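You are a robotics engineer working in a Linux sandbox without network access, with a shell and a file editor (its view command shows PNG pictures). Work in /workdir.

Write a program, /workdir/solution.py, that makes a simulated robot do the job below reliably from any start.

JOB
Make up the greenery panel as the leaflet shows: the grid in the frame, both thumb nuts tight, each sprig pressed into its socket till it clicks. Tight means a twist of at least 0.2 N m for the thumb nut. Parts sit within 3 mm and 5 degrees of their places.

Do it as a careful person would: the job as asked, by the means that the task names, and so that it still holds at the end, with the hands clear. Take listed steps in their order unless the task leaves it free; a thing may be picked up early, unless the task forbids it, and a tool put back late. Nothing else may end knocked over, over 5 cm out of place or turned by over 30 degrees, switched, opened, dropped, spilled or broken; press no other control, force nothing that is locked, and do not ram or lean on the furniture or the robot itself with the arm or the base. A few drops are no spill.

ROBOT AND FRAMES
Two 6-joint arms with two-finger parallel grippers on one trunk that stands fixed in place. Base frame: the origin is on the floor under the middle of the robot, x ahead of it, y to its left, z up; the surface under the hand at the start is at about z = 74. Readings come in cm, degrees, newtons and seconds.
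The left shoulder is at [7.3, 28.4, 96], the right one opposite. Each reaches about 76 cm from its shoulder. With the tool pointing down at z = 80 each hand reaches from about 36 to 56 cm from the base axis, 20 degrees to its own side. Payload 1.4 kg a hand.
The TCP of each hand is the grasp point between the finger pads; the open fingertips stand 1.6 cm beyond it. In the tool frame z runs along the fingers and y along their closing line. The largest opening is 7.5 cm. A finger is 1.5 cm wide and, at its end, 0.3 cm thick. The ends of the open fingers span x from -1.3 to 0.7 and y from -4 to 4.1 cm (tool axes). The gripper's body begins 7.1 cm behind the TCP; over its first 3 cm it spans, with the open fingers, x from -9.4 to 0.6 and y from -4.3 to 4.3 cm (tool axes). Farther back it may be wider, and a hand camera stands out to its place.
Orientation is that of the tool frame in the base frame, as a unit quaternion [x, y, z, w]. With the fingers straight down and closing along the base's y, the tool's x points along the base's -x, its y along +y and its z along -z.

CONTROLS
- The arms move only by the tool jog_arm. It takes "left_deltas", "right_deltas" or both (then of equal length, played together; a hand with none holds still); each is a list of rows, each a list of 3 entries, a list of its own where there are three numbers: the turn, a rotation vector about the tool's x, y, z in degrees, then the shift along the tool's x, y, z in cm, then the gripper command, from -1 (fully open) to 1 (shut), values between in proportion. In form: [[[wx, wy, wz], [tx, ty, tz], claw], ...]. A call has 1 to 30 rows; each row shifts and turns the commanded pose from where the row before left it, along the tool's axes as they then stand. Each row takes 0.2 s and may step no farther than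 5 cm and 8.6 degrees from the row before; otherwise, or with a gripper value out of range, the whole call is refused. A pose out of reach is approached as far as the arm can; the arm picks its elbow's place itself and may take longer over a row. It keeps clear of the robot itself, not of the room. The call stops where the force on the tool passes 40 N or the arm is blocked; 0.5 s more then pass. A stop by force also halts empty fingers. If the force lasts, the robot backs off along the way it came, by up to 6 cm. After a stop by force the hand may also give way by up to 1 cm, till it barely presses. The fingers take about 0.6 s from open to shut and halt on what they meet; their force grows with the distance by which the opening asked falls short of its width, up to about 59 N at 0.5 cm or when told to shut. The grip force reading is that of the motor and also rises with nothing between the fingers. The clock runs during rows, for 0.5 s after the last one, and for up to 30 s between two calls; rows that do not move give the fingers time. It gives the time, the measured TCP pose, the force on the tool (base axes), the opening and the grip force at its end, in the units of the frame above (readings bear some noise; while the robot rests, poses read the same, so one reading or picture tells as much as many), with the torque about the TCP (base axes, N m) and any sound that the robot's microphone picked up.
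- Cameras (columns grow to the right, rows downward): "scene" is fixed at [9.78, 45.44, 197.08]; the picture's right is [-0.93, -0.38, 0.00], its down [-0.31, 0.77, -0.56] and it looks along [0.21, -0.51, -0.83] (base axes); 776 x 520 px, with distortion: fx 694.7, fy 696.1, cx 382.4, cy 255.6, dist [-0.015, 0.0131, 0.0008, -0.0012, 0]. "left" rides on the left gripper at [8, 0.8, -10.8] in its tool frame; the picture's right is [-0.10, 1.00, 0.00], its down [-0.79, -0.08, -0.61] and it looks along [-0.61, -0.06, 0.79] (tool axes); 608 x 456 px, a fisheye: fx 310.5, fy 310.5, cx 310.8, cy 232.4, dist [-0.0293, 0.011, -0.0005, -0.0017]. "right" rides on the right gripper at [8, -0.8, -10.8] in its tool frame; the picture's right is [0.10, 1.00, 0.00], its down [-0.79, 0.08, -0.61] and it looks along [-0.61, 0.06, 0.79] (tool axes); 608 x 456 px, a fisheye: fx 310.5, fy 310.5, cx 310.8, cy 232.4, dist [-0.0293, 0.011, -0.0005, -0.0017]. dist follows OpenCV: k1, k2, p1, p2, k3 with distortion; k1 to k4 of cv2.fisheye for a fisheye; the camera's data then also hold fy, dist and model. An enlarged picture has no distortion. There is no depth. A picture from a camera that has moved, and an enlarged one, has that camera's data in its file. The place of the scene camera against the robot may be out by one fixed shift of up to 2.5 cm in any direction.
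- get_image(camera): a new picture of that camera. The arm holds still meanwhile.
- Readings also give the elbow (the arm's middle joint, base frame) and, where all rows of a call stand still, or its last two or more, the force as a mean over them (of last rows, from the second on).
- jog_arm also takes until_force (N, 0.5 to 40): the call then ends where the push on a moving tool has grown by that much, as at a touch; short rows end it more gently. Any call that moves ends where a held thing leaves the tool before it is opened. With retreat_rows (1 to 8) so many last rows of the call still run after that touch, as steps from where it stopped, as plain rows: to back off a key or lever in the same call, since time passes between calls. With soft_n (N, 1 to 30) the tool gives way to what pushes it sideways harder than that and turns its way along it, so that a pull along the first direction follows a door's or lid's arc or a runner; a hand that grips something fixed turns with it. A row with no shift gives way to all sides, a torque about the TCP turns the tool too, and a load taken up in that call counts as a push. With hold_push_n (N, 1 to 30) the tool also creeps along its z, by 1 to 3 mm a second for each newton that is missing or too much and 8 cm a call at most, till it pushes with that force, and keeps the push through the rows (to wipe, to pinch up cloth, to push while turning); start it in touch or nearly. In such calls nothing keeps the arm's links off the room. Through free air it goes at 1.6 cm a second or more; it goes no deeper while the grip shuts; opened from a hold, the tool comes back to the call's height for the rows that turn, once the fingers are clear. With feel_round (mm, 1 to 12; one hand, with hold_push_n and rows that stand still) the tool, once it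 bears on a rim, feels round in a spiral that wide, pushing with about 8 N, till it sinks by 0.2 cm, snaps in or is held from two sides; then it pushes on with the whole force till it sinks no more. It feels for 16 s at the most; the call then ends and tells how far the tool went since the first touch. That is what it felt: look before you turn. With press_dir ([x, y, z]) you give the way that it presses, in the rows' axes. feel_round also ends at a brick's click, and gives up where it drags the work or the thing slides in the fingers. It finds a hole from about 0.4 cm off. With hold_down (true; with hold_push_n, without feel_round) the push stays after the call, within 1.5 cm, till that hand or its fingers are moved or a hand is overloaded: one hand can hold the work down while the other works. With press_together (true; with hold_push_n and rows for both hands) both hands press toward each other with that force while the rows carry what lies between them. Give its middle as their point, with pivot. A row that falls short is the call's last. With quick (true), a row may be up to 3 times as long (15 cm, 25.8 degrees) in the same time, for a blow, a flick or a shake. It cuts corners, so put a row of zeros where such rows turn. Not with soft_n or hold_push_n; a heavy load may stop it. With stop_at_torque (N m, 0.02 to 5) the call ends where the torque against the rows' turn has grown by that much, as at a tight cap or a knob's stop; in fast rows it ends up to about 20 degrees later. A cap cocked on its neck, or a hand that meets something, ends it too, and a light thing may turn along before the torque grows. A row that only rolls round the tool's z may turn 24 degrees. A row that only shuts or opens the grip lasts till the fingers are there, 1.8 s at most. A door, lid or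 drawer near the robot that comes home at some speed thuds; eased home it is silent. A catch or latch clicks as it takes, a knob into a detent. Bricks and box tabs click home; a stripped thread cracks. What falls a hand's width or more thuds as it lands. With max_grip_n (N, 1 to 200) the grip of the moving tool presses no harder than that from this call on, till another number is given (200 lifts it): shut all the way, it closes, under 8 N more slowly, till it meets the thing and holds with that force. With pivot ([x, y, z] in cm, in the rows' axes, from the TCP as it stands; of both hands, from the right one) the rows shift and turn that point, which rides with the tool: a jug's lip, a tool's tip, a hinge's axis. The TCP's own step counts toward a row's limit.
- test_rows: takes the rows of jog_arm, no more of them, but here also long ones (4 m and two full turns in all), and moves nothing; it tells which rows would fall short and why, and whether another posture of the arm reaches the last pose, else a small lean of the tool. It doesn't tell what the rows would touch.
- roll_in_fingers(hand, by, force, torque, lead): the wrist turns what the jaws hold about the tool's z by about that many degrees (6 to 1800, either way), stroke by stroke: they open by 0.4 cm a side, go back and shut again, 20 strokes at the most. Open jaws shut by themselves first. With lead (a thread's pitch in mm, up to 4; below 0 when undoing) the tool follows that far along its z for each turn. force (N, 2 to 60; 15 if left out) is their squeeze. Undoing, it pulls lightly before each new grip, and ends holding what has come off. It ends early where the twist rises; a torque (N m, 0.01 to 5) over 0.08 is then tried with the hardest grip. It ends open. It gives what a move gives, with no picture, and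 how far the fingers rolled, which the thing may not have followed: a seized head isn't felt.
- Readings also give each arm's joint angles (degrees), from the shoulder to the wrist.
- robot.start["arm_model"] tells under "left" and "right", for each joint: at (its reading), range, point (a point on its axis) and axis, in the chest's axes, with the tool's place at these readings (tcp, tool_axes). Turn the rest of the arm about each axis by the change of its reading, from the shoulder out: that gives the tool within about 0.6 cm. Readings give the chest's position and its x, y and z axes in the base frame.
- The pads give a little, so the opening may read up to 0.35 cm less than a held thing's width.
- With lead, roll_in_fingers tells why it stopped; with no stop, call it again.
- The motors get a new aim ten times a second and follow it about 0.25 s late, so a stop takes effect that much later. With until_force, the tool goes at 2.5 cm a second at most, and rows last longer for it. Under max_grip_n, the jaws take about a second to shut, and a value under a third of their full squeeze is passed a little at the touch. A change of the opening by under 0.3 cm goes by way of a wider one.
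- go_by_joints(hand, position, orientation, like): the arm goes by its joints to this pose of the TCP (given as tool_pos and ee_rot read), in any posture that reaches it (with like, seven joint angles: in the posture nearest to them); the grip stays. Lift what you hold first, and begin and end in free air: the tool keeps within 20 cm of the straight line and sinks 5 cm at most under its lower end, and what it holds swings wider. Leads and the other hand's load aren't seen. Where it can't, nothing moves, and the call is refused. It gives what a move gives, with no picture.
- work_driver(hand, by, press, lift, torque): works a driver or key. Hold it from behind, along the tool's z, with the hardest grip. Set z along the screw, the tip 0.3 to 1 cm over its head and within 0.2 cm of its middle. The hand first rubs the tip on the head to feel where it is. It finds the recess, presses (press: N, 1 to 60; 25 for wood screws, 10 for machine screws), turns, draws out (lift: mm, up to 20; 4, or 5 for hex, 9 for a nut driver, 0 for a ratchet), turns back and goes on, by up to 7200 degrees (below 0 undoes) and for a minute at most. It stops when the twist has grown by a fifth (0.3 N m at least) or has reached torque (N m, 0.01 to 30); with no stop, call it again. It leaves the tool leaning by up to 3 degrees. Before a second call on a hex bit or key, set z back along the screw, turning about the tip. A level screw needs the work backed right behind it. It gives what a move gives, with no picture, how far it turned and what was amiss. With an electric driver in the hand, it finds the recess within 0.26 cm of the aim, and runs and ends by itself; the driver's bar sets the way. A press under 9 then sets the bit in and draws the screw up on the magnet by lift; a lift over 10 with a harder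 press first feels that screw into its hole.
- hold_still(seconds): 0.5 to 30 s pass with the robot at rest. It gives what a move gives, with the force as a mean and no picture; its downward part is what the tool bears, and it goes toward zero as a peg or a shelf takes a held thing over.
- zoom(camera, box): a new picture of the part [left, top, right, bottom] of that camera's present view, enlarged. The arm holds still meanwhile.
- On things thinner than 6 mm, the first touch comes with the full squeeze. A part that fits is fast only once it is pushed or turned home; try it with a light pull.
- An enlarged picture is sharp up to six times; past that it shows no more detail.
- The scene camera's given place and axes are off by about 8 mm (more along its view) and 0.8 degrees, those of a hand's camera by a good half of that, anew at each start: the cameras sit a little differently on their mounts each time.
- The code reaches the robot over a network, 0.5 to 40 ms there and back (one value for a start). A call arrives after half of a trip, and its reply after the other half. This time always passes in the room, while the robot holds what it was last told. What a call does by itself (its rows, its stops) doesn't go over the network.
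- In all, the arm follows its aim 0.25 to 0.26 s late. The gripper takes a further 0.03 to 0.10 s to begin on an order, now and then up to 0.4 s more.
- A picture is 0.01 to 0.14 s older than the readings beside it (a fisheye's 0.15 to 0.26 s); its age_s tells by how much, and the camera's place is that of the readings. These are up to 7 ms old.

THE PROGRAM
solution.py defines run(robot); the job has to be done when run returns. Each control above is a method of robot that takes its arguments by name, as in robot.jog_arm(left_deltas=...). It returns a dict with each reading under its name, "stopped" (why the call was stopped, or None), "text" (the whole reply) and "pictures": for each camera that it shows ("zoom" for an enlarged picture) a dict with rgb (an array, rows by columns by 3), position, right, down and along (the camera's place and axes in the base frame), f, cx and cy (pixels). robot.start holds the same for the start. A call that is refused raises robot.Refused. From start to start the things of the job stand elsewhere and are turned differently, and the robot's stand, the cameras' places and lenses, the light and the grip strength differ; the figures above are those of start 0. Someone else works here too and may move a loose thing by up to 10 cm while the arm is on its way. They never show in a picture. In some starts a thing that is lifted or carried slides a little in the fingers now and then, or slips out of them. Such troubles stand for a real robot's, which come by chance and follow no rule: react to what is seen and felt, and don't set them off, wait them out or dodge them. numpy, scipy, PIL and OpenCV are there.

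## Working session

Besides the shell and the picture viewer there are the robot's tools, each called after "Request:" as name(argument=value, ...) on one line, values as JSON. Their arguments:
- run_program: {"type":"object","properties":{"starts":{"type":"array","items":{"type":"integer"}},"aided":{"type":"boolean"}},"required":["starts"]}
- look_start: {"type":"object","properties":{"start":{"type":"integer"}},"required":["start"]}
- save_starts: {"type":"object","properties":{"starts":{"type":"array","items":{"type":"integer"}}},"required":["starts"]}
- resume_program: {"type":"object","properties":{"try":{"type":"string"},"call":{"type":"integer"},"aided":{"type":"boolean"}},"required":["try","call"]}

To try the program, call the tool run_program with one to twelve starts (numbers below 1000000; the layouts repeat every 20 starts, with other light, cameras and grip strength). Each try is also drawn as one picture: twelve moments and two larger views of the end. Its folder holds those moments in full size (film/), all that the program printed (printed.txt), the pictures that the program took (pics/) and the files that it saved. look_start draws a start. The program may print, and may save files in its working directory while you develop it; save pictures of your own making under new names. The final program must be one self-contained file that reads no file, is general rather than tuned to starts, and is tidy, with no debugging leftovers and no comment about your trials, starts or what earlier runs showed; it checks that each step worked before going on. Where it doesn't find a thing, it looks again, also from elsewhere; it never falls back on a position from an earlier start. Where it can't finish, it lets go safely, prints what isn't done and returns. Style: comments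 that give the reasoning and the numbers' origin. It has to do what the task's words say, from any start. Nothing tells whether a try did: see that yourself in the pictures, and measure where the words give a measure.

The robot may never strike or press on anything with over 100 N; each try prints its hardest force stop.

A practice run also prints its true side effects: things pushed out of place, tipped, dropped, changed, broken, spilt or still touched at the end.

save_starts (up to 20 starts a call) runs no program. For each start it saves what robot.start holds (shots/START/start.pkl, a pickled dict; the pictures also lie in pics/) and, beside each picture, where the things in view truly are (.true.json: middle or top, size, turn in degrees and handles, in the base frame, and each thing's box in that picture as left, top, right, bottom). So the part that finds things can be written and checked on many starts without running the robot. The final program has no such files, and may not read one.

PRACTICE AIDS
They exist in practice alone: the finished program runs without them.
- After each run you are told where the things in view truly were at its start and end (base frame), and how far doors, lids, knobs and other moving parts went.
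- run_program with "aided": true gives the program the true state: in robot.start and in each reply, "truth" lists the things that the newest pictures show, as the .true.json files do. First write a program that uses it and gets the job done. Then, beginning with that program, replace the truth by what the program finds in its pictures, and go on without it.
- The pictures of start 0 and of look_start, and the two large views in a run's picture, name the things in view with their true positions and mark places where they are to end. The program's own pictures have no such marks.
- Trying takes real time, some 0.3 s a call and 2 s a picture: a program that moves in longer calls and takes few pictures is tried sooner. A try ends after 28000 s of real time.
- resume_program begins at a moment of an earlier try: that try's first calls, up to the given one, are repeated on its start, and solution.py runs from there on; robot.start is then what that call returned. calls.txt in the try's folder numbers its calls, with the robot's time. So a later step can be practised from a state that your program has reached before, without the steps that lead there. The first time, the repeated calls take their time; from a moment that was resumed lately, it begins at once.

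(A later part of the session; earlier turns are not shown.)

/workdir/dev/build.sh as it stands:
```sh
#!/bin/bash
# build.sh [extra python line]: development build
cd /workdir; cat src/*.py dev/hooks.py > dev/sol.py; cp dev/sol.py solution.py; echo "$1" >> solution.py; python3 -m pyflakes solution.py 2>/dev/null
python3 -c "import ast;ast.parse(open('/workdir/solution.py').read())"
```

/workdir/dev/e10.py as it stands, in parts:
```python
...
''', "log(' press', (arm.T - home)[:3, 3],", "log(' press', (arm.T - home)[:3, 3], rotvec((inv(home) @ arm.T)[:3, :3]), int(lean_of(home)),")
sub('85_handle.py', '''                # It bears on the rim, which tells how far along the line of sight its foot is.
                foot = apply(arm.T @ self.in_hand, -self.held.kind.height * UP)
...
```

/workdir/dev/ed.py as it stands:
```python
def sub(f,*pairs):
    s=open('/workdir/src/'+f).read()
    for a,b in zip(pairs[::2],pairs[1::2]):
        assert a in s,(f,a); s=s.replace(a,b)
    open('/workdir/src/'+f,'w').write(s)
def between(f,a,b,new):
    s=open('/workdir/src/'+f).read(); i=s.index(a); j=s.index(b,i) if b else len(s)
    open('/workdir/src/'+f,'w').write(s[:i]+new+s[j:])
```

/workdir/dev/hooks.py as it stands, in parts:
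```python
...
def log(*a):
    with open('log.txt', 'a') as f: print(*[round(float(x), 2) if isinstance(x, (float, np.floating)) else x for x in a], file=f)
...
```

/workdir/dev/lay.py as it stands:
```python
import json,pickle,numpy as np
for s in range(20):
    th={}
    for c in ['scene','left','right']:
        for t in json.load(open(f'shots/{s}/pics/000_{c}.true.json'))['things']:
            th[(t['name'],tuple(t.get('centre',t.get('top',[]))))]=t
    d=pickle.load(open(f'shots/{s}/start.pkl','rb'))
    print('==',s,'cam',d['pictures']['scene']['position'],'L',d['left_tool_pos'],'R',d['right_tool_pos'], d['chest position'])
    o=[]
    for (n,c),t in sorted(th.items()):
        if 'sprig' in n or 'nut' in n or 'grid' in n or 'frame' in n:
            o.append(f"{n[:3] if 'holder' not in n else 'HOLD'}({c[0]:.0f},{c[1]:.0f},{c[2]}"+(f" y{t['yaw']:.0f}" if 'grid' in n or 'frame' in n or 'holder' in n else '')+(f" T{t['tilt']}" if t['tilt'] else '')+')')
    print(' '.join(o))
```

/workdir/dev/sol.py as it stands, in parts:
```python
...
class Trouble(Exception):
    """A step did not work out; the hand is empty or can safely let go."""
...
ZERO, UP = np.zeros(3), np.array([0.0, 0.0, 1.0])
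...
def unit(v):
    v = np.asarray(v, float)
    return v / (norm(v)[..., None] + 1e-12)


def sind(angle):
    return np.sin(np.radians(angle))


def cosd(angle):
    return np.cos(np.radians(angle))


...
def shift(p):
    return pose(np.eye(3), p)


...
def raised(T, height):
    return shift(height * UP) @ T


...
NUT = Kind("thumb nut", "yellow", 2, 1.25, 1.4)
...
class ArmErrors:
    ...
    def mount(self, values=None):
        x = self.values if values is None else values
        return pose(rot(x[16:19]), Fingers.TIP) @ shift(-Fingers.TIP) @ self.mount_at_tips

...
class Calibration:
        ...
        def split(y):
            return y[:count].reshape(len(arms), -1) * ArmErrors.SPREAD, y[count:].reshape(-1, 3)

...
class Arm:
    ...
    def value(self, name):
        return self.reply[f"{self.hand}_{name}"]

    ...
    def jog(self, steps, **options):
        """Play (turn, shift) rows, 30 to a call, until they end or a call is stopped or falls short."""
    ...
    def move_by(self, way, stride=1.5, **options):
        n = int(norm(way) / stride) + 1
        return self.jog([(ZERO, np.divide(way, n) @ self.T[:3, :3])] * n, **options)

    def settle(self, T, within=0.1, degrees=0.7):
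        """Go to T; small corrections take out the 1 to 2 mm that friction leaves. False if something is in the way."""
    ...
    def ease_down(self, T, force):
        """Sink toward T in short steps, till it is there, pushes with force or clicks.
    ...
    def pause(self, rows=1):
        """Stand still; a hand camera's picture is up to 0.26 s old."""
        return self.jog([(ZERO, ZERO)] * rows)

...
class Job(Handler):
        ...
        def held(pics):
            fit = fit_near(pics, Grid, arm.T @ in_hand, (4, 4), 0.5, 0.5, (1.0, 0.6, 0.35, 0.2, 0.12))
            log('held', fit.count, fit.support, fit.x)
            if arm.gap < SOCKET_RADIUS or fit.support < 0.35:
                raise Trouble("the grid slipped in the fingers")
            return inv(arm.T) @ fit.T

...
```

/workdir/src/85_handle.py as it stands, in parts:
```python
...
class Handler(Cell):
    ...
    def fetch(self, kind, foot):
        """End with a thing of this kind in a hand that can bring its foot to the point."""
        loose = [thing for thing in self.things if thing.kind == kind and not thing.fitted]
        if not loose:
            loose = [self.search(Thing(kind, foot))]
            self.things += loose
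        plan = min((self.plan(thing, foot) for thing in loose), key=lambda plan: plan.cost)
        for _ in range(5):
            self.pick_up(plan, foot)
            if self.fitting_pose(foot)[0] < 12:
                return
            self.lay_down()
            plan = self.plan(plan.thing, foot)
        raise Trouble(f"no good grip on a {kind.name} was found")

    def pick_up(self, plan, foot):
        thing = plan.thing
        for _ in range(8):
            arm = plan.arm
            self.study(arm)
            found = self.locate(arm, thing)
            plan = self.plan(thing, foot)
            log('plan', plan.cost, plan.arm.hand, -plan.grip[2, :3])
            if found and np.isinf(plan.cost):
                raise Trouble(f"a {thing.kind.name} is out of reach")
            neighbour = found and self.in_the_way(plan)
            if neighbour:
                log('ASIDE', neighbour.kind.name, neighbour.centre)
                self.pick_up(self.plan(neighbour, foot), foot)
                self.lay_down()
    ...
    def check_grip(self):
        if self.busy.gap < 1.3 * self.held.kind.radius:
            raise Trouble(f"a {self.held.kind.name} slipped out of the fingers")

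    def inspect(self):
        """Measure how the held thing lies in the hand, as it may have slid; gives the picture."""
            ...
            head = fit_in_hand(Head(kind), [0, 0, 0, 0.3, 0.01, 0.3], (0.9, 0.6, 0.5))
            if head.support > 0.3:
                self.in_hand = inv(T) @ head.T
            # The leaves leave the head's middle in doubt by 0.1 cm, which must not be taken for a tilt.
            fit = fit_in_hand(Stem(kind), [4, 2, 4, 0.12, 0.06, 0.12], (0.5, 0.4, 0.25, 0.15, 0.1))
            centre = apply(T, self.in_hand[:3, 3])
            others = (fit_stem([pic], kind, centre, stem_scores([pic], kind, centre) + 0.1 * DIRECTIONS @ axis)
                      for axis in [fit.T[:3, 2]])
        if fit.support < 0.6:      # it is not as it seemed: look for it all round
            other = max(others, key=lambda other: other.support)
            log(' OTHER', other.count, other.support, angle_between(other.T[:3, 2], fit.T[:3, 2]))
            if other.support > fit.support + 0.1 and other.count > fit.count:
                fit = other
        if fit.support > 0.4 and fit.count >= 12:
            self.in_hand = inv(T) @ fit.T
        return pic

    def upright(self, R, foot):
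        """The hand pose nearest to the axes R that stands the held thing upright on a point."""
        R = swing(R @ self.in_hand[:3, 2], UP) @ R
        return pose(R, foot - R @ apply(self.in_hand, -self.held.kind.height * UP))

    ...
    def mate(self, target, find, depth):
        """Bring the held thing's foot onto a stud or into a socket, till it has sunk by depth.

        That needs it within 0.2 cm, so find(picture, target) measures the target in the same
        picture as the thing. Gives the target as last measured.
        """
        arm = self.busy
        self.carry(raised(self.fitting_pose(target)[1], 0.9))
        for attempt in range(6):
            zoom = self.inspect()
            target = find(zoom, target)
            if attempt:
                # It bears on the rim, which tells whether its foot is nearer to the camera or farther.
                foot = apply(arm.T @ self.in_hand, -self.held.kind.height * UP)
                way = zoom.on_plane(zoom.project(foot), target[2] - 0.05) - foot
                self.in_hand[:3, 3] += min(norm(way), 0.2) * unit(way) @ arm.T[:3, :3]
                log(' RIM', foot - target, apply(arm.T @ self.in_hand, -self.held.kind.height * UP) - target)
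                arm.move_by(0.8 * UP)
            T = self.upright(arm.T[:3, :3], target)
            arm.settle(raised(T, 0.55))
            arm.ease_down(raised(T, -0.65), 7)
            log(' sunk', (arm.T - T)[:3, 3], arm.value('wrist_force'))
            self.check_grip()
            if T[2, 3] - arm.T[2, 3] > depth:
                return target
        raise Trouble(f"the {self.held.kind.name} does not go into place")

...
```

```bash
cd /workdir/dev; cp -r ../src ../dev/src_034; cat > e11.py <<'E'
from ed import *
between('85_handle.py','''        for attempt in range(6):
            zoom = self.inspect()''','''        raise Trouble(f"the {self.held.kind.name} does not go into place")''','''        for _ in range(5):
            target = find(self.inspect(), target)
            T = self.upright(arm.T[:3, :3], target)
            sight = unit(target - (T @ arm.errors.mount())[:3, 3])
            T = shift(-0.06 * unit(sight * [1, 1, 0])) @ T      # as it lands it skids away from the camera
            T = inject(self, T, _)
            arm.settle(raised(T, 0.55))
            arm.ease_down(raised(T, -0.65), 7)
            log(' sunk', (arm.T - T)[:3, 3], arm.value('wrist_force'))
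            height = arm.T[2, 3] - T[2, 3]
            if height > -depth:
                seek(self, T, sight)
                log(' felt', (arm.T - T)[:3, 3], arm.value('wrist_force'))
            self.check_grip()
            if T[2, 3] - arm.T[2, 3] > depth:
                return target
            # If it met the rim early, its foot is farther from the camera than it seemed. 0.1 cm is the hand's give.
            self.in_hand[:3, 3] += np.clip((height + 0.1) / -sight[2], -0.4, 0.4) * sight @ T[:3, :3]
            log(' RIM', height)
            arm.move_by(1.2 * UP)
            arm.pause()
''')
sub('85_handle.py','if fit.support < 0.6:      # it is','if fit.support < 0.55:     # it is')
E
python3 e11.py; cat >> hooks.py <<'E'
import os as _os
INJECT = 0
_rng = np.random.default_rng(0)
def inject(job, T, n):
    if n or not INJECT: return T
    a = _rng.uniform(0, 360); v = INJECT * np.array([cosd(a), sind(a), 0]); log(' inject', v)
    return shift(v) @ T
def seek(job, T, sight):
    arm = job.busy
    if int(_os.getcwd().split('start')[-1]) // 20 % 2:
        r = arm.jog([(ZERO, ZERO)] * 2, hold_push_n=3, feel_round=3, press_dir=(-arm.T[2, :3]).tolist())
        log(' FEEL', [l for l in r['text'].splitlines() if not l.startswith(('left_', 'right_', 'chest', 'time_s'))], (arm.T - T)[:3, 3], arm.value('wrist_force'))
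    else:
        h = unit(sight * [1, 1, 0]); s = np.cross(UP, h); z0 = arm.T[2, 3]; last = ZERO
        for k in range(14):
            r, a = min(0.15 + 0.04 * k, 0.5), 50 * k
            here = r * (-h * cosd(a) + s * sind(a))
            arm.jog([(ZERO, (here - last) @ arm.T[:3, :3])]); last = here
            log('  wig', (arm.T - T)[:3, 3], arm.value('wrist_force'))
            if arm.T[2, 3] < z0 - 0.15: break
    U = T.copy(); U[:2, 3] = arm.T[:2, 3]
    if 'snap' not in arm.heard or job.held.kind == NUT: arm.ease_down(raised(U, -0.65), 7)
E
cd ..; dev/build.sh "STEP_CALLS=400; INJECT=0.25; SKIP=('nut 2','purple'); Job.tighten=lambda s,x: s.busy.move_by(3*UP)"; python3 dev/lay.py | head -30
```

```text
== 0 cam [  9.78  45.44 197.08] L [27.24, -1.82, 95.8] R [15.87, -53.9, 97.97] [-0.02, -0.0, 96.01]
box(19,-61,76.7) box(22,-36,76.7) box(43,-56,77.1) box(53,-43,76.7) lat(34,8,74.9 y166) pur(41,-46,76.0 T48) pur(55,-61,76.7) HOLD(35,-53,74.8 y-90) thu(46,-8,75.0) thu(53,-20,75.0) whi(18,-51,76.7) yel(23,-24,76.7) yel(28,-68,76.8 T140) yel(43,-64,76.7) yel(55,-52,76.7)
== 1 cam [ -17.83 -120.05  212.46] L [27.41, -1.46, 95.78] R [28.71, -37.7, 100.06] [-0.0, 0.0, 96.01]
box(27,-51,77.1) box(34,-58,76.7) box(56,-43,76.7) box(58,-58,76.7) lat(37,7,74.9 y-143) pur(36,-43,76.8 T38) pur(49,-59,76.7) HOLD(40,-48,74.8 y-90) thu(21,-46,75.0) thu(57,-31,75.0) wal(44,-23,75.3 y-90) whi(26,-20,76.7) yel(27,-45,77.1) yel(27,-28,76.7) yel(43,-51,77.1) yel(65,-46,76.7)
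== 2 cam [ -30.02 -143.05  181.54] L [27.06, -4.47, 95.8] R [29.64, -44.99, 95.75] [-0.0, 0.0, 96.0]
box(27,-51,77.1) box(35,-58,76.7) box(58,-38,76.7) box(60,-53,76.7) lat(48,14,74.9 y4) pur(25,-59,76.7) pur(48,-59,76.7) HOLD(40,-48,74.8 y-90) thu(26,-17,75.0) thu(27,-30,75.0) whi(36,-42,76.7) yel(22,-45,76.7) yel(24,-37,76.7) yel(31,-24,76.7) yel(58,-46,76.7)
== 3 cam [ -46.43 -127.9   191.86] L [27.09, -3.11, 95.83] R [18.61, -62.97, 95.79] [0.01, -0.01, 95.98]
box(29,-62,76.7) box(30,-40,76.7) box(30,-28,76.7) box(44,-65,76.7) lat(48,7,74.9 y1) pur(38,-47,76.2 T91) pur(38,-63,76.7) HOLD(45,-53,74.8 y-90) thu(29,-34,75.0) thu(40,-10,75.0) whi(35,-21,76.7) yel(31,-47,76.7) yel(42,-56,77.1) yel(62,-63,76.7) yel(70,-55,76.7)
== 4 cam [-26.76  50.64 182.54] L [27.31, -0.44, 95.8] R [27.5, -34.19, 100.21] [-0.0, -0.0, 96.01]
box(32,-36,77.1) box(35,-45,76.7) box(48,-36,77.1) box(48,-30,77.1) lat(48,20,74.9 y-2) pur(43,-30,77.1) pur(46,-44,76.7) HOLD(40,-33,74.8 y-90) thu(28,4,75.0) thu(29,-15,75.0) wal(44,-8,75.3 y-90) whi(24,-23,76.7) yel(24,-38,76.7) yel(32,-26,76.7) yel(38,-36,77.1) yel(57,-36,76.7)
== 5 cam [  -6.64 -133.22  193.88] L [27.24, -1.44, 95.81] R [28.3, -34.89, 100.76] [-0.02, 0.01, 96.0]
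box(24,-30,76.7) box(32,-41,77.1) box(45,-32,76.7) box(62,-45,76.7) lat(41,16,74.9 y-1) pur(28,-20,76.7) pur(32,-35,77.1) HOLD(40,-38,74.8 y-90) thu(24,4,75.0) thu(26,-12,75.0) wal(44,-13,75.3 y-90) whi(38,-35,77.1) yel(27,-50,76.7) yel(34,-50,76.7) yel(43,-44,76.7) yel(56,-36,76.7)
== 6 cam [-22.13  51.57 174.87] L [27.25, -3.58, 95.79] R [18.75, -62.74, 95.73] [0.01, -0.01, 96.0]
box(23,-56,76.7) box(32,-49,77.1) box(48,-42,77.1) box(62,-55,76.7) lat(33,10,74.9 y77) pur(32,-42,77.1) pur(43,-42,77.1) thu(28,-11,75.0) thu(31,-34,75.0) whi(32,-56,76.7) yel(25,-35,76.7) yel(30,-24,76.7) yel(39,-58,76.7) yel(52,-54,76.7)
== 7 cam [ 11.5   52.23 189.48] L [27.2, -2.21, 95.79] R [30.44, -38.08, 95.79] [-0.0, -0.0, 95.99]
box(44,-45,76.7) box(52,-43,76.7) box(52,-27,76.7) box(53,-36,77.1) lat(47,22,74.9 y-4) pur(30,-42,76.7) pur(71,-39,76.7) HOLD(45,-33,74.8 y-90) thu(32,3,75.0) thu(63,-11,75.0) whi(37,-44,76.7) yel(32,-30,77.1) yel(33,-22,76.7) yel(48,-36,77.1) yel(71,-33,76.7 T135)
== 8 cam [  3.03 -75.31 150.4 ] L [27.23, -2.61, 95.78] R [30.31, -34.59, 95.74] [0.0, 0.01, 96.01]
box(29,-51,76.7) box(36,-52,76.7) box(61,-55,76.7) box(63,-24,76.7) lat(48,14,74.9 y156) pur(44,-55,76.7) pur(48,-40,77.1) HOLD(45,-43,74.8 y-90) thu(28,-7,75.0) thu(32,-16,75.0) wal(49,-18,75.3 y-90) whi(33,-31,76.8 T136) yel(26,-42,76.7) yel(30,-28,76.7) yel(53,-55,76.7) yel(65,-43,76.7)
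== 9 cam [  5.52 -69.07 188.42] L [27.38, 1.88, 95.77] R [26.85, -28.9, 101.98] [-0.01, -0.0, 96.0]
box(23,-39,76.7) box(32,-31,77.1) box(33,-38,76.7) box(51,-34,76.7) lat(39,24,74.9 y7) pur(34,-22,76.7) pur(46,-22,76.7) HOLD(40,-28,74.8 y-90) thu(24,-4,75.0) thu(31,-10,75.0) wal(44,-3,75.3 y-90) whi(42,-39,76.7) yel(25,-28,76.6 T22) yel(43,-31,77.1) yel(54,-25,77.1) yel(66,-25,76.7)
== 10 cam [-30.82 -82.32 219.27] L [27.14, -2.85, 95.85] R [27.84, -27.98, 95.75] [0.01, 0.0, 96.02]
box(28,-31,76.7) box(37,-36,77.1) box(53,-36,77.1) box(65,-34,76.7) lat(44,23,74.9 y128) pur(32,-23,76.7) pur(55,-44,76.7) HOLD(45,-33,74.8 y-90) thu(31,1,75.0) thu(36,-14,75.0) wal(49,-8,75.3 y-90) whi(42,-30,77.1) yel(42,-36,77.1) yel(43,-45,76.7) yel(51,-26,76.0 T48) yel(59,-30,77.1)
== 11 cam [  18.02 -104.24  138.9 ] L [27.02, -4.65, 95.81] R [15.9, -53.89, 99.73] [0.0, 0.01, 96.01]
box(32,-59,76.7) box(39,-46,76.2 T90) box(47,-64,76.7) box(53,-56,77.1) lat(46,4,74.9 y134) pur(30,-28,76.7) pur(62,-67,76.7) thu(25,-14,75.0) thu(63,-43,75.0) wal(49,-28,75.3 y-90) whi(54,-65,76.7) yel(32,-41,76.7) yel(33,-20,76.7) yel(42,-56,77.1) yel(65,-57,76.7)
== 12 cam [  7.59 -86.82 154.84] L [27.25, -2.11, 95.83] R [28.61, -34.01, 100.28] [-0.0, -0.01, 96.01]
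box(34,-42,76.7) box(44,-63,76.7) box(64,-43,76.7) box(68,-55,76.7) lat(42,9,74.9 y-29) pur(30,-21,76.7) pur(66,-64,76.7) HOLD(45,-53,74.8 y-90) thu(36,-22,75.0) thu(42,-10,75.0) wal(49,-28,75.3 y-90) whi(63,-33,76.7) yel(26,-40,76.7) yel(29,-55,76.7) yel(33,-64,76.7) yel(51,-66,76.7)
== 13 cam [-22.84  49.5  177.99] L [27.23, -0.82, 95.8] R [15.81, -53.83, 99.48] [-0.0, 0.0, 95.97]
box(26,-23,76.7) box(32,-51,77.1) box(56,-44,76.7) box(58,-33,76.7) lat(48,8,74.9 y-5) pur(30,-42,76.7) pur(37,-58,76.7) HOLD(40,-48,74.8 y-90) thu(29,-31,75.0) thu(30,-7,75.0) whi(39,-42,76.7) yel(28,-59,76.7) yel(38,-51,77.1) yel(55,-61,76.7) yel(55,-54,76.7)
== 14 cam [  7.81  77.18 113.48] L [27.42, 0.36, 95.81] R [22.39, -60.92, 95.72] [0.01, -0.01, 95.98]
box(32,-36,77.1) box(53,-45,76.7) box(60,-27,76.7) box(61,-42,76.7) lat(46,26,74.9 y-106) pur(39,-27,76.7) pur(52,-27,75.7 T57) thu(30,2,75.0) thu(35,8,75.0) whi(31,-45,76.7) yel(28,-23,76.7) yel(44,-45,76.7) yel(44,-39,76.7) yel(74,-34,76.7)
```

Request:
run_program(starts=[55,35,57,37])

```text
start 55: the program ran to its end; ended at 709 s after 651 calls; force stops 0; side effects: none; picture: runs/035_start55/film.png
truly, at the start (base frame, cm): lattice grid middle [42.5, 7.4, 74.9], turned -88.0 degrees; thumb nut middle [24.4, -31.5, 75.0], turned 4.0 degrees; thumb nut middle [39.4, -9.3, 75.0], turned -143.0 degrees; boxwood sprig middle [33.8, -62.0, 76.7], turned 179.0 degrees; purple flower sprig middle [37.9, -49.7, 77.1], turned -90.0 degrees; yellow grass sprig middle [23.9, -21.1, 76.7], turned -119.0 degrees; boxwood sprig middle [62.1, -49.6, 76.7], turned 94.0 degrees; yellow grass sprig middle [39.9, -64.7, 76.7], turned -2.0 degrees; white flower sprig middle [21.2, -62.9, 76.7], turned -13.0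 degrees; yellow grass sprig middle [59.5, -57.8, 76.7], turned -12.0 degrees; boxwood sprig middle [21.7, -56.3, 77.1], turned -90.0 degrees; yellow grass sprig middle [17.5, -48.3, 76.7], turned -150.0 degrees; purple flower sprig middle [27.1, -49.7, 77.1], turned -90.0 degrees; boxwood sprig middle [21.0, -37.6, 76.7], turned 108.0 degrees; wall frame middle [39.2, -28.0, 75.3], turned -90.0 degrees; brown box lid flap middle [32.2, 25.0, 74.1], turned to 0.0 degrees (shut 90.0, open 0.0)
truly, at the end (base frame, cm): lattice grid middle [39.2, -28.0, 75.8], turned 90.0 degrees; thumb nut middle [24.4, -31.5, 75.0], turned 4.0 degrees; thumb nut middle [39.2, -16.8, 77.3], turned -26.0 degrees; boxwood sprig middle [45.1, -17.8, 78.3], turned 18.0 degrees; purple flower sprig middle [37.9, -49.7, 77.1], turned -90.0 degrees; yellow grass sprig middle [39.3, -34.8, 78.3], turned -178.0 degrees; boxwood sprig middle [45.2, -38.2, 78.3], turned 55.0 degrees; yellow grass sprig middle [45.2, -31.4, 78.3], turned 78.0 degrees; white flower sprig middle [39.2, -28.0, 78.3], turned 57.0 degrees; yellow grass sprig middle [39.2, -21.2, 78.3], turned -2.0 degrees; boxwood sprig middle [33.3, -17.9, 78.3], turned -10.0 degrees; yellow grass sprig middle [33.3, -24.7, 78.3], turned -109.0 degrees; purple flower sprig middle [27.1, -49.7, 77.1], turned -90.0 degrees; boxwood sprig middle [33.4, -38.3, 78.3], turned -153.0 degrees; brown box right back ear middle [21.5, 46.0, 74.1], turned to 0.0 degrees (shut 90.0, open 0.0); brown box right lid wing middle [22.5, 34.9, 74.1], turned to 0.0 degrees (shut 90.0, open 0.0)
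truly, parts that move: brown box lid flap turns from 90 (shut) to 0 (open) degrees: 0 at the start, 0 to 0 on the way, 0 at the end; brown box right lid wing turns from 90 (shut) to 0 (open) degrees: 0 at the start, 0 to 0 on the way, 0 at the end; brown box left lid wing turns from 90 (shut) to 0 (open) degrees: 0 at the start, 0 to 0 on the way, 0 at the end; brown box right back ear turns from 90 (shut) to 0 (open) degrees: 0 at the start, 0 to 0 on the way, 0 at the end; brown box back wall turns from 90 (shut) to 0 (open) degrees: -0 at the start, -0 to -0 on the way, -0 at the end
The panel is made up.

start 35: the program ran to its end; ended at 944 s after 750 calls; force stops 0; side effects: none; picture: runs/035_start35/film.png
truly, at the start (base frame, cm): lattice grid middle [42.5, 7.3, 74.9], turned -89.0 degrees; thumb nut middle [24.3, -31.5, 75.0], turned 4.0 degrees; thumb nut middle [39.4, -9.3, 75.0], turned -143.0 degrees; boxwood sprig middle [33.7, -62.0, 76.7], turned 179.0 degrees; purple flower sprig middle [37.9, -49.7, 77.1], turned -90.0 degrees; yellow grass sprig middle [23.9, -21.1, 76.7], turned -119.0 degrees; boxwood sprig middle [62.1, -49.6, 76.7], turned 94.0 degrees; yellow grass sprig middle [39.9, -64.7, 76.7], turned -2.0 degrees; white flower sprig middle [21.2, -62.9, 76.7], turned -13.0 degrees; yellow grass sprig middle [59.5, -57.8, 76.7], turned -12.0 degrees; boxwood sprig middle [21.7, -56.3, 77.1], turned -90.0 degrees; yellow grass sprig middle [17.5, -48.3, 76.7], turned -150.0 degrees; purple flower sprig middle [27.1, -49.7, 77.1], turned -90.0 degrees; boxwood sprig middle [21.0, -37.6, 76.7], turned 108.0 degrees; purple tier middle [25.7, -75.0, 76.5], turned -90.0 degrees; sprig holder middle [35.2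, -53.0, 74.8], turned -90.0 degrees
truly, at the end (base frame, cm): lattice grid middle [39.1, -28.2, 75.8], turned 90.0 degrees; thumb nut middle [24.3, -31.5, 75.0], turned 4.0 degrees; thumb nut middle [39.1, -16.9, 77.3], turned -154.0 degrees; boxwood sprig middle [45.0, -18.0, 78.3], turned -62.0 degrees; purple flower sprig middle [37.9, -49.7, 77.1], turned -90.0 degrees; yellow grass sprig middle [39.1, -21.4, 78.3], turned 101.0 degrees; boxwood sprig middle [45.0, -38.4, 78.3], turned -65.0 degrees; yellow grass sprig middle [45.0, -31.6, 78.3], turned -174.0 degrees; white flower sprig middle [39.1, -28.2, 78.3], turned 56.0 degrees; yellow grass sprig middle [39.1, -35.0, 78.3], turned 95.0 degrees; boxwood sprig middle [33.2, -18.0, 78.3], turned 9.0 degrees; yellow grass sprig middle [33.2, -24.8, 78.3], turned -140.0 degrees; purple flower sprig middle [27.1, -49.7, 77.1], turned -90.0 degrees; boxwood sprig middle [33.2, -38.4, 78.3], turned -83.0 degrees; brown box right back ear middle [21.5, 46.0, 74.1], turned to 0.0 degrees (shut 90.0, open 0.0); brown box right lid wing middle [22.5, 34.9, 74.1], turned to 0.0 degrees (shut 90.0, open 0.0)
truly, parts that move: brown box lid flap turns from 90 (shut) to 0 (open) degrees: 0 at the start, 0 to 0 on the way, 0 at the end; brown box lid turns from 90 (shut) to 0 (open) degrees: 0 at the start, 0 to 0 on the way, 0 at the end; brown box right back ear turns from 90 (shut) to 0 (open) degrees: 0 at the start, 0 to 0 on the way, 0 at the end; brown box right lid wing turns from 90 (shut) to 0 (open) degrees: 0 at the start, 0 to 0 on the way, 0 at the end; brown box back wall turns from 90 (shut) to 0 (open) degrees: -0 at the start, -0 to -0 on the way, -0 at the end
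boxwood sprig 4: the boxwood sprig does not click
The panel is made up.

start 57: the program ran to its end; ended at 966 s after 839 calls; force stops 0; side effects: none; picture: runs/035_start57/film.png
truly, at the start (base frame, cm): lattice grid middle [41.3, 21.8, 74.9], turned -13.0 degrees; thumb nut middle [57.7, -1.3, 75.0], turned -24.0 degrees; thumb nut middle [28.7, -5.5, 75.0], turned 90.0 degrees; boxwood sprig middle [65.4, -39.9, 76.7], turned 65.0 degrees; purple flower sprig middle [56.2, -33.4, 76.7], turned 0.0 degrees; yellow grass sprig middle [24.6, -31.0, 76.7], turned 27.0 degrees; boxwood sprig middle [48.3, -41.3, 77.1], turned -90.0 degrees; yellow grass sprig middle [28.1, -21.1, 76.7], turned -173.0 degrees; white flower sprig middle [40.3, -31.4, 76.7], turned 0.0 degrees; yellow grass sprig middle [52.1, -49.0, 76.7], turned -147.0 degrees; boxwood sprig middle [24.8, -47.4, 76.7], turned 125.0 degrees; yellow grass sprig middle [34.1, -47.3, 76.7], turned -160.0 degrees; purple flower sprig middle [58.3, -40.3, 76.7], turned 10.0 degrees; boxwood sprig middle [48.3, -34.7, 77.1], turned -90.0 degrees; purple tier middle [30.7, -60.0, 76.5], turned -90.0 degrees; yellow tier middle [30.7, -75.0, 76.5], turned -90.0 degrees
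truly, at the end (base frame, cm): lattice grid middle [44.1, -13.1, 75.8], turned -90.0 degrees; thumb nut middle [57.7, -1.3, 75.0], turned -24.0 degrees; thumb nut middle [44.1, -1.8, 77.3], turned -163.0 degrees; boxwood sprig middle [50.1, -23.2, 78.3], turned 96.0 degrees; purple flower sprig middle [56.2, -33.4, 76.7], turned 0.0 degrees; yellow grass sprig middle [50.0, -16.4, 78.3], turned 117.0 degrees; boxwood sprig middle [38.2, -2.9, 78.3], turned 157.0 degrees; yellow grass sprig middle [38.2, -9.7, 78.3], turned -128.0 degrees; white flower sprig middle [44.1, -13.1, 78.3], turned 80.0 degrees; yellow grass sprig middle [44.1, -6.3, 78.3], turned -6.0 degrees; boxwood sprig middle [50.0, -2.9, 78.3], turned -55.0 degrees; yellow grass sprig middle [44.2, -19.9, 78.3], turned 20.0 degrees; purple flower sprig middle [58.3, -40.3, 76.7], turned 10.0 degrees; boxwood sprig middle [38.3, -23.3, 78.3], turned -157.0 degrees; brown box right lid wing middle [27.5, 49.9, 74.1], turned to 0.0 degrees (shut 90.0, open 0.0); brown box lid flap middle [37.2, 40.0, 74.1], turned to 0.0 degrees (shut 90.0, open 0.0)
truly, parts that move: brown box lid flap turns from 90 (shut) to 0 (open) degrees: 0 at the start, 0 to 0 on the way, 0 at the end; brown box right lid wing turns from 90 (shut) to 0 (open) degrees: 0 at the start, 0 to 0 on the way, 0 at the end
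yellow sprig 1: the yellow sprig does not click
boxwood sprig 3: the boxwood sprig does not click
boxwood sprig 3: the boxwood sprig does not click
The panel is made up.

start 37: the program ran to its end; ended at 669 s after 523 calls; force stops 0; side effects: none; picture: runs/035_start37/film.png
truly, at the start (base frame, cm): lattice grid middle [41.3, 21.8, 74.9], turned -13.0 degrees; thumb nut middle [57.7, -1.3, 75.0], turned -24.0 degrees; thumb nut middle [28.7, -5.5, 75.0], turned 90.0 degrees; boxwood sprig middle [65.4, -39.9, 76.7], turned 65.0 degrees; purple flower sprig middle [56.2, -33.4, 76.7], turned 0.0 degrees; yellow grass sprig middle [24.6, -31.0, 76.7], turned 27.0 degrees; boxwood sprig middle [48.3, -41.3, 77.1], turned -90.0 degrees; yellow grass sprig middle [28.1, -21.1, 76.7], turned -173.0 degrees; white flower sprig middle [40.3, -31.4, 76.7], turned 0.0 degrees; yellow grass sprig middle [52.1, -49.0, 76.7], turned -147.0 degrees; boxwood sprig middle [24.8, -47.4, 76.7], turned 125.0 degrees; yellow grass sprig middle [34.1, -47.3, 76.7], turned -160.0 degrees; purple flower sprig middle [58.3, -40.3, 76.7], turned 10.0 degrees; boxwood sprig middle [48.3, -34.7, 77.1], turned -90.0 degrees; sprig holder middle [40.2, -38.0, 74.8], turned -90.0 degrees; wall frame middle [44.2, -13.0, 75.3], turned -90.0 degrees
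truly, at the end (base frame, cm): lattice grid middle [44.3, -13.0, 75.8], turned -90.0 degrees; thumb nut middle [57.7, -1.3, 75.0], turned -24.0 degrees; thumb nut middle [44.2, -1.8, 77.3], turned -160.0 degrees; boxwood sprig middle [50.2, -23.2, 78.3], turned 155.0 degrees; purple flower sprig middle [56.2, -33.4, 76.7], turned 0.0 degrees; yellow grass sprig middle [44.3, -19.8, 78.3], turned 165.0 degrees; boxwood sprig middle [38.3, -2.8, 78.3], turned -40.0 degrees; yellow grass sprig middle [50.2, -16.4, 78.3], turned -93.0 degrees; white flower sprig middle [44.3, -13.0, 78.3], turned 150.0 degrees; yellow grass sprig middle [38.3, -9.6, 78.3], turned -66.0 degrees; boxwood sprig middle [50.1, -2.8, 78.3], turned -55.0 degrees; yellow grass sprig middle [44.2, -6.2, 78.3], turned 9.0 degrees; purple flower sprig middle [58.3, -40.3, 76.7], turned 10.0 degrees; boxwood sprig middle [38.4, -23.2, 78.3], turned -61.0 degrees; brown box right lid wing middle [27.5, 49.9, 74.1], turned to 0.0 degrees (shut 90.0, open 0.0); brown box lid flap middle [37.2, 40.0, 74.1], turned to 0.0 degrees (shut 90.0, open 0.0)
truly, parts that move: brown box lid flap turns from 90 (shut) to 0 (open) degrees: 0 at the start, 0 to 0 on the way, 0 at the end; brown box lid turns from 90 (shut) to 0 (open) degrees: 0 at the start, 0 to 0 on the way, 0 at the end; brown box right lid wing turns from 90 (shut) to 0 (open) degrees: 0 at the start, 0 to 0 on the way, 0 at the end
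The panel is made up.
```

```bash
cd /workdir; for s in 35 37; do echo "#### $s"; grep -E '^(==| inject| sunk| FEEL| felt| RIM| press|TROUBLE| OTHER)' runs/035_start$s/log.txt | tr -s ' ' | cut -c1-330; done
```

```text
#### 35
== finding the parts 0.0 0.0
== the grid in the frame 19.8 43.1
== thumb nut 1 19.8 123.1
 inject [-0.16 -0.19 0. ]
 sunk [ 0. 0.1 -0.48] [-4.7, -1.4, 8.4]
== white sprig 1 19.8 179.8
 inject [-0.03 0.25 0. ]
 sunk [-0.02 0.01 -0.78] [0.3, -0.1, 2.0]
 press [0.02 0.01 0.06] [ 0.18 -0.04 -0.02] 27 [-2.5, -3.8, 2.6] heard: snap
== yellow sprig 1 19.8 241.7
 inject [0.24 0.06 0. ]
 sunk [-0.06 0.06 0.09] [-0.1, -1.0, 10.0]
 FEEL ["right joints allow a turn about the tool's z of: [180.0, -60.0]", 'the right tool went since the first touch: [0.06, -0.12, 0.0]'] [-0.01 -0.3 0.12] [-2.7, 1.4, 1.9]
 felt [ 0.01 -0.19 0.03] [-4.1, -0.1, 9.3]
 RIM 0.09
 sunk [ 0.08 -0.12 -0.73] [0.2, 0.3, 0.9]
 press [-0.03 0.08 -0.06] [-0.02 -0.08 -0.14] 26 [-1.4, 0.4, 5.0] heard: snap
== yellow sprig 2 19.8 320.7
 inject [0.25 0.03 0. ]
 sunk [ 0.07 -0.04 -0.1 ] [-1.1, 1.1, 8.0]
 FEEL ["right joints allow a turn about the tool's z of: [40.0, -200.0]", 'the right tool went since the first touch: [-0.33, 0.02, -1.17]', 'heard: snap', 'stopped in row 2 (right hand): it sank and bears again, or is held from two sides; the commanded pose is now the measured one'] [-0.28 0.06 -1.17] [2.2, 1.2, 1.1]
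 felt [-0.28 0.06 -1.17] [2.2, 1.2, 1.1]
 press [-0.06 0.07 0.03] [-0.06 -1.33 0.05] 28 [2.2, 1.2, 1.1] heard: snap
== yellow sprig 3 19.8 374.1
 inject [ 0.1 -0.23 0. ]
 sunk [ 0.1 0.01 -0.09] [-4.1, -1.0, 12.8]
 FEEL ["right joints allow a turn about the tool's z of: [200.0, -50.0]", 'the right tool went since the first touch: [-0.36, 0.3, -1.16]', 'heard: snap', 'stopped in row 2 (right hand): it sank and bears again, or is held from two sides; the commanded pose is now the measured one'] [-0.25 0.29 -1.13] [1.2, -1.5, 1.1]
 felt [-0.25 0.29 -1.13] [1.2, -1.5, 1.1]
 press [-0.14 0.04 0.07] [ 1.45 -0.85 -1.06] 35 [1.2, -1.5, 1.1] heard: snap
== yellow sprig 4 19.8 423.1
 inject [ 0.21 -0.13 0. ]
 sunk [ 0.08 0.05 -0.05] [-4.1, -2.9, 11.6]
 FEEL ["right joints allow a turn about the tool's z of: [140.0, -110.0]", 'the right tool went since the first touch: [-0.11, 0.03, -1.15]', 'heard: snap', 'stopped in row 2 (right hand): it sank and bears again, or is held from two sides; the commanded pose is now the measured one'] [-0.04 -0.01 -1.13] [-0.3, 0.4, 1.0]
 felt [-0.04 -0.01 -1.13] [-0.3, 0.4, 1.0]
 press [-0. -0.05 0.07] [-0.67 -0.32 0.26] 27 [-0.3, 0.4, 1.0] heard: snap
== boxwood sprig 1 19.8 463.7
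 inject [-0.2 -0.16 0. ]
 sunk [ 0.02 -0.05 -0.07] [-1.9, -0.5, 9.1]
 FEEL ["right joints allow a turn about the tool's z of: [80.0, -160.0]", 'the right tool went since the first touch: [0.21, 0.1, -1.18]', 'heard: snap', 'stopped in row 2 (right hand): it sank and bears again, or is held from two sides; the commanded pose is now the measured one'] [ 0.17 0.09 -1.12] [0.2, 0.3, 2.5]
 felt [ 0.17 0.09 -1.12] [0.2, 0.3, 2.5]
 press [-0.09 0.02 0.08] [-0.16 -1.4 0.11] 26 [0.2, 0.3, 2.5] heard: snap
== boxwood sprig 2 19.8 510.2
 OTHER 10 0.59 50.4
 OTHER 7 0.78 35.75
 inject [-0.03 -0.25 0. ]
 sunk [-0.01 -0.01 -0.83] [0.8, 0.7, 0.4]
 press [-0.04 0.06 0.04] [-0.11 0.01 0.09] 49 [-0.6, 1.8, 1.3] heard: snap
== boxwood sprig 3 19.8 742.2
 inject [-0.24 -0.07 0. ]
 sunk [-0.04 -0.13 0.03] [-2.1, 0.5, 11.1]
 FEEL ["right joints allow a turn about the tool's z of: [40.0, -200.0]", 'the right tool went since the first touch: [-0.2, -0.16, 0.0]'] [-0.35 -0.11 0.06] [-1.3, -3.1, 3.1]
 felt [-0.25 -0.17 -0.01] [-2.4, -0.4, 12.4]
 RIM 0.03
 sunk [-0. -0.06 -0.64] [2.3, 1.8, -1.4]
 press [-0. -0.01 0.05] [0.09 0.07 0. ] 26 [-1.3, -0.1, 3.2] heard: snap
== boxwood sprig 4 19.8 809.5
 inject [ 0.23 -0.1 0. ]
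 sunk [ 0.14 -0.12 0.07] [-1.5, 0.7, 8.3]
 FEEL ["right joints allow a turn about the tool's z of: [190.0, -50.0]", 'the right tool went since the first touch: [0.42, 0.31, -1.15]', 'stopped in row 2 (right hand): it sank and bears again, or is held from two sides; the commanded pose is now the measured one'] [ 0.6 0.22 -1.04] [0.4, 0.9, 0.2]
 felt [ 0.6 0.22 -1.04] [0.4, 0.9, 0.2]
 press [ 0.09 -0.08 -0.62] [ 0.32 -0.33 -0.21] 26 [-4.5, 2.0, 18.4] 
TROUBLE the boxwood sprig does not click
== boxwood sprig 4 19.8 882.8
 inject [ 0.1 -0.23 0. ]
 sunk [ 0.02 0.01 -0.14] [-1.8, 0.4, 8.9]
 FEEL ["right joints allow a turn about the tool's z of: [210.0, -30.0]", 'the right tool went since the first touch: [0.05, 0.14, -1.15]', 'heard: snap', 'stopped in row 2 (right hand): it sank and bears again, or is held from two sides; the commanded pose is now the measured one'] [ 0.07 0.19 -1.23] [-1.2, 0.9, -0.1]
 felt [ 0.07 0.19 -1.23] [-1.2, 0.9, -0.1]
 press [-0.04 -0.07 -0.03] [-0.19 -1.13 0.11] 28 [-1.2, 0.9, -0.1] heard: snap
== drawing back 19.8 939.2
#### 37
== finding the parts 0.0 0.0
== the grid in the frame 20.2 41.6
== thumb nut 1 135.6 41.6
 inject [-0.16 -0.19 0. ]
 sunk [ 0.01 -0. -0.45] [3.1, -3.4, 8.4]
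== white sprig 1 193.6 41.6
 inject [-0.03 0.25 0. ]
 sunk [-0.02 -0.07 -0.67] [0.5, 0.2, 1.6]
 press [ 0.01 0.02 -0.02] [ 0.24 0.04 -0.13] 26 [-1.0, -1.4, 0.8] heard: snap
== yellow sprig 1 200.5 264.6
 inject [0.24 0.06 0. ]
 sunk [ 0.15 0.02 -0.08] [-4.0, -1.5, 7.8]
 FEEL ["right joints allow a turn about the tool's z of: [120.0, -120.0]", 'the right tool went since the first touch: [-0.05, -0.07, -0.02]'] [ 0.12 -0.17 0.03] [0.5, 0.9, 2.5]
 felt [ 0.11 -0.1 -0.16] [-4.9, -0.3, 11.5]
 RIM -0.08
 sunk [-0.04 0.04 -0.65] [0.1, -0.6, 1.0]
 press [0.05 0.03 0.07] [-0.04 -0.14 -0.1 ] 28 [0.8, 0.3, 3.4] heard: snap
== yellow sprig 2 200.5 336.6
 inject [0.25 0.03 0. ]
 sunk [-0.01 -0.01 -0.06] [0.0, 0.3, 6.0]
 FEEL ["right joints allow a turn about the tool's z of: [140.0, -100.0]", 'the right tool went since the first touch: [-0.3, 0.0, -1.18]', 'heard: snap', 'stopped in row 2 (right hand): it sank and bears again, or is held from two sides; the commanded pose is now the measured one'] [-0.33 0.05 -1.22] [2.7, 0.1, 3.3]
 felt [-0.33 0.05 -1.22] [2.7, 0.1, 3.3]
 press [-0.15 -0.08 -0.02] [ 0.81 -2.31 -0.38] 26 [2.7, 0.1, 3.3] heard: snap
== yellow sprig 3 200.5 390.0
 inject [ 0.1 -0.23 0. ]
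 sunk [-0.04 0.08 0.33] [-1.1, -1.2, 12.0]
 FEEL ["right joints allow a turn about the tool's z of: [170.0, -70.0]", 'the right tool went since the first touch: [-0.18, 0.33, -1.15]', 'heard: snap', 'stopped in row 2 (right hand): it sank and bears again, or is held from two sides; the commanded pose is now the measured one'] [-0.18 0.34 -0.72] [1.3, -0.2, 4.3]
 felt [-0.18 0.34 -0.72] [1.3, -0.2, 4.3]
 press [-0.1 -0.02 0.48] [ 0.95 -0.98 -0.49] 27 [1.3, -0.2, 4.3] heard: snap
== yellow sprig 4 200.5 443.1
 inject [ 0.21 -0.13 0. ]
 sunk [-0.03 -0.11 -0.61] [-1.1, -0.6, -0.2]
 press [ 0.01 -0.01 0.05] [-0.14 0.01 0.05] 27 [-1.7, -0.8, 2.3] heard: snap
== boxwood sprig 1 200.5 486.8
 inject [-0.2 -0.16 0. ]
 sunk [ 0.07 0.08 -0.66] [-3.1, -1.4, 0.5]
 press [-0.04 0.1 0.07] [-0.12 -0.12 -0.11] 26 [1.2, -0.2, 6.0] heard: snap
== boxwood sprig 2 200.5 531.6
 inject [-0.03 -0.25 0. ]
 sunk [ 0.02 0.1 -0.67] [0.9, -0.5, 1.4]
 press [0.08 0.06 0.05] [-0.08 0.07 0.06] 33 [-4.0, -0.6, 0.7] heard: snap
== boxwood sprig 3 200.5 573.9
 inject [-0.24 -0.07 0. ]
 sunk [ 0.04 0.08 -0.63] [-0.1, -0.4, 1.5]
 press [0.01 0.08 0.07] [-0.05 -0.18 -0. ] 26 [-2.4, -2.3, 5.1] heard: snap
== boxwood sprig 4 200.5 618.9
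 inject [ 0.23 -0.1 0. ]
 sunk [-0.07 -0.05 -0.66] [-2.4, 0.4, 0.8]
 press [-0.03 0.08 0.05] [-0.2 0.04 0.27] 26 [-2.1, -0.1, 2.3] heard: snap
== drawing back 200.5 663.5
```

```bash
cd /workdir; for s in 55 57; do echo "#### $s"; grep -E '^(==| inject| sunk|  wig| felt| RIM| press|TROUBLE| OTHER)' runs/035_start$s/log.txt | tr -s ' ' | awk '/wig/{n++;next}{if(n)printf " wig x%d ",n; n=0; print}' | cut -c1-130; done
```

```text
#### 55
== finding the parts 0.0 0.0
== the grid in the frame 20.2 41.3
== thumb nut 1 20.2 116.5
 inject [-0.16 -0.19 0. ]
 sunk [ 0.01 -0.01 -0.03] [-1.4, -1.1, 5.2]
 wig x14  felt [ 0.06 -0.11 -0.09] [-0.5, 0.9, 14.2]
 RIM -0.03
 sunk [ 0.03 -0.06 -0.15] [0.2, -0.5, 10.8]
 wig x14  felt [ 0.12 -0.12 -0.18] [-1.0, 0.7, 13.4]
 RIM -0.15
 sunk [-0.06 -0.01 -0.44] [0.4, 0.6, 8.5]
== white sprig 1 20.2 219.6
 inject [-0.03 0.25 0. ]
 sunk [ 0.01 -0. -0.14] [-3.5, 0.3, 10.9]
 wig x5  felt [ 0.14 -0.42 -0.77] [-1.1, 0.6, 1.1]
 press [-0.01 0.13 0.06] [ 0.13 0.23 -0.27] 27 [-1.6, -0.1, 1.5] heard: snap
== yellow sprig 1 20.2 295.8
 inject [0.24 0.06 0. ]
 sunk [-0.01 -0.1 -0.65] [-2.7, -0.5, 1.0]
 press [ 0.01 0.04 -0.04] [ 0.09 -0.02 -0.01] 27 [-0.9, 1.1, 7.8] heard: snap
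== yellow sprig 2 20.2 347.1
 inject [0.25 0.03 0. ]
 sunk [ 0.06 -0.15 -0.09] [-3.1, 3.0, 13.1]
 wig x14  felt [ 0.25 -0.15 -0.14] [-1.7, -0.3, 10.3]
 RIM -0.09
 sunk [-0.02 -0.11 -0.67] [-1.4, -1.1, 0.8]
 press [-0.04 -0. 0.01] [ 0.06 0.02 -0.09] 35 [-3.6, 2.3, 5.6] heard: snap
== yellow sprig 3 20.2 406.7
 inject [ 0.1 -0.23 0. ]
 sunk [-0.05 0.07 -0.73] [-2.3, 0.3, 1.5]
 press [-0.01 0.01 0.03] [-0.25 -0.09 0. ] 28 [-2.8, 1.4, 5.1] heard: snap
== yellow sprig 4 20.2 443.9
 inject [ 0.21 -0.13 0. ]
 sunk [-0.02 0.05 0.05] [-2.2, 0.0, 8.7]
 wig x14  felt [ 0.13 0.23 -0.05] [-0.6, -1.9, 15.4]
 RIM 0.05
 sunk [ 0.01 -0.09 -0.77] [-0.8, 0.4, 1.0]
 press [-0.02 0.16 0. ] [-0.33 -0.14 0.16] 27 [0.6, -1.5, 5.1] heard: snap
== boxwood sprig 1 20.2 504.1
 inject [-0.2 -0.16 0. ]
 sunk [ 0.01 0.04 -0.63] [0.5, -0.9, 0.8]
 press [ 0.07 -0.03 0.06] [ 0.19 -0.02 0.17] 27 [0.2, 0.5, 2.1] heard: snap
== boxwood sprig 2 20.2 552.4
 inject [-0.03 -0.25 0. ]
 sunk [ 0.01 -0.05 -0. ] [-4.4, 0.9, 9.1]
 wig x14  felt [ 0.36 -0.34 -0.08] [-2.6, 0.9, 12.8]
 RIM -0.0
 sunk [-0.05 -0.03 -0.61] [-1.2, 0.6, 1.2]
 press [-0.04 -0.06 0.06] [ 0.16 -0.02 -0.06] 28 [-1.6, 1.6, 4.5] heard: snap
== boxwood sprig 3 20.2 613.5
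 inject [-0.24 -0.07 0. ]
 sunk [ 0.03 0.09 -0.74] [0.5, 0.5, 1.7]
 press [0.01 0.05 0.09] [-0.1 -0.02 -0.04] 27 [-2.0, -0.5, 2.6] heard: snap
== boxwood sprig 4 20.2 655.6
 inject [ 0.23 -0.1 0. ]
 sunk [-0.08 -0.06 -0.19] [-2.4, 1.9, 11.7]
 wig x2  felt [-0.15 0.14 -0.73] [1.0, 0.1, -0.5]
 press [-0.05 -0.04 0.04] [0.22 0.08 0.08] 26 [-1.4, 0.4, 2.5] heard: snap
== drawing back 20.2 705.6
#### 57
== finding the parts 0.0 0.0
== the grid in the frame 20.1 43.5
== thumb nut 1 133.7 43.5
 inject [-0.16 -0.19 0. ]
 sunk [-0.03 0.04 -0.54] [-3.3, 3.1, 7.5]
== white sprig 1 190.2 43.5
 inject [-0.03 0.25 0. ]
 sunk [ 0.14 0.08 -0.12] [-0.8, -0.3, 8.0]
 wig x14  felt [ 0.39 -0.04 -0.2 ] [-3.4, -1.6, 11.0]
 RIM -0.12
 sunk [-0.03 -0.06 -0.67] [-0.6, 1.1, 1.2]
 press [ 0.03 0.08 -0.04] [0.06 0.08 0.01] 27 [-2.1, -1.3, 1.1] heard: snap
== yellow sprig 1 197.0 277.6
 inject [0.24 0.06 0. ]
 sunk [0.18 0.04 0.07] [-1.1, -0.5, 8.4]
 wig x7  felt [ 0.33 -0.19 -0.71] [2.4, 1.2, 0.6]
 press [ 0.38 0.16 -0.57] [-0.01 -1.14 0.03] 27 [1.6, 0.5, 15.2] 
TROUBLE the yellow sprig does not click
== yellow sprig 1 197.0 353.7
 inject [0.25 0.03 0. ]
 sunk [-0.07 -0. -0.61] [-1.8, -0.4, 0.9]
 press [-0.02 0.01 0.04] [ 0.06 -0.06 -0.03] 27 [-2.2, -1.7, 4.1] heard: snap
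== yellow sprig 2 197.0 399.8
 inject [ 0.1 -0.23 0. ]
 sunk [-0.04 0.02 -0.81] [-0.2, -0.2, 0.3]
 press [ 0.04 -0.01 0.06] [-0.03 -0.11 0.19] 27 [-0.1, 0.9, 2.3] heard: snap
== yellow sprig 3 197.0 441.0
 inject [ 0.21 -0.13 0. ]
 sunk [-0.1 0.01 -0.73] [-0.9, 0.0, 1.0]
 press [-0.02 0.07 0.03] [-0.06 -0.3 -0.06] 27 [-0.3, -0.3, 1.8] heard: snap
== yellow sprig 4 197.0 485.6
 inject [-0.2 -0.16 0. ]
 sunk [ 0.15 -0.05 0.06] [-2.8, -1.3, 7.7]
 wig x14  felt [ 0.35 -0.01 -0.03] [-3.9, -0.7, 13.0]
 RIM 0.06
 sunk [-0.01 -0.02 -0.71] [-1.4, -0.9, 1.3]
 press [0.02 0.07 0.04] [ 0.04 -0.16 -0.1 ] 35 [-0.4, 0.1, 3.3] heard: snap
== boxwood sprig 1 197.0 562.0
 inject [-0.03 -0.25 0. ]
 sunk [ 0.04 0.1 -0.61] [-3.0, -2.3, 0.0]
 press [-0.07 0.14 0.07] [-0.08 0.06 0.18] 26 [-0.5, 0.2, 2.6] heard: snap
== boxwood sprig 2 197.0 606.9
 inject [-0.24 -0.07 0. ]
 sunk [ 0.1 -0.06 -0.75] [1.9, 0.4, 1.9]
 press [0. 0.06 0.12] [-0.05 -0.23 -0.1 ] 34 [0.9, -0.1, -0.2] heard: snap
== boxwood sprig 3 197.0 648.5
 inject [ 0.23 -0.1 0. ]
 sunk [0.04 0.04 0.11] [-0.2, -0.8, 8.1]
 wig x12  felt [ 0.27 0.45 -0.7 ] [0.5, 0.4, 0.4]
 press [ 0.37 0.33 -0.6 ] [ 0.29 -1.42 -0.32] 27 [1.1, 0.2, 4.4] 
TROUBLE the boxwood sprig does not click
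== boxwood sprig 3 197.0 719.6
 inject [ 0.1 -0.23 0. ]
 sunk [0.03 0.01 0.06] [0.0, -0.4, 6.5]
 wig x14  felt [ 0.34 -0.24 -0.76] [-2.3, -1.2, 0.3]
 press [ 0.09 0.18 -0.14] [ 0.04 -0.54 -0.08] 27 [-2.0, -3.4, 18.9] 
TROUBLE the boxwood sprig does not click
== boxwood sprig 3 197.0 790.2
 inject [0.25 0. 0. ]
 sunk [ 0.04 0.01 -0.71] [-0.8, 1.5, 1.7]
 press [ 0.01 0. -0.06] [ 0.13 -0.09 0.01] 27 [-1.3, 1.8, 6.3] heard: snap
== boxwood sprig 4 904.1 834.9
 inject [ 0.16 -0.2 0. ]
 sunk [ 0. -0.03 -0.76] [-0.5, 0.6, 0.6]
 press [ 0.06 0.04 -0.05] [0.07 0.06 0.11] 44 [-3.6, 5.9, 5.2] heard: snap
== drawing back 956.7 834.9
```

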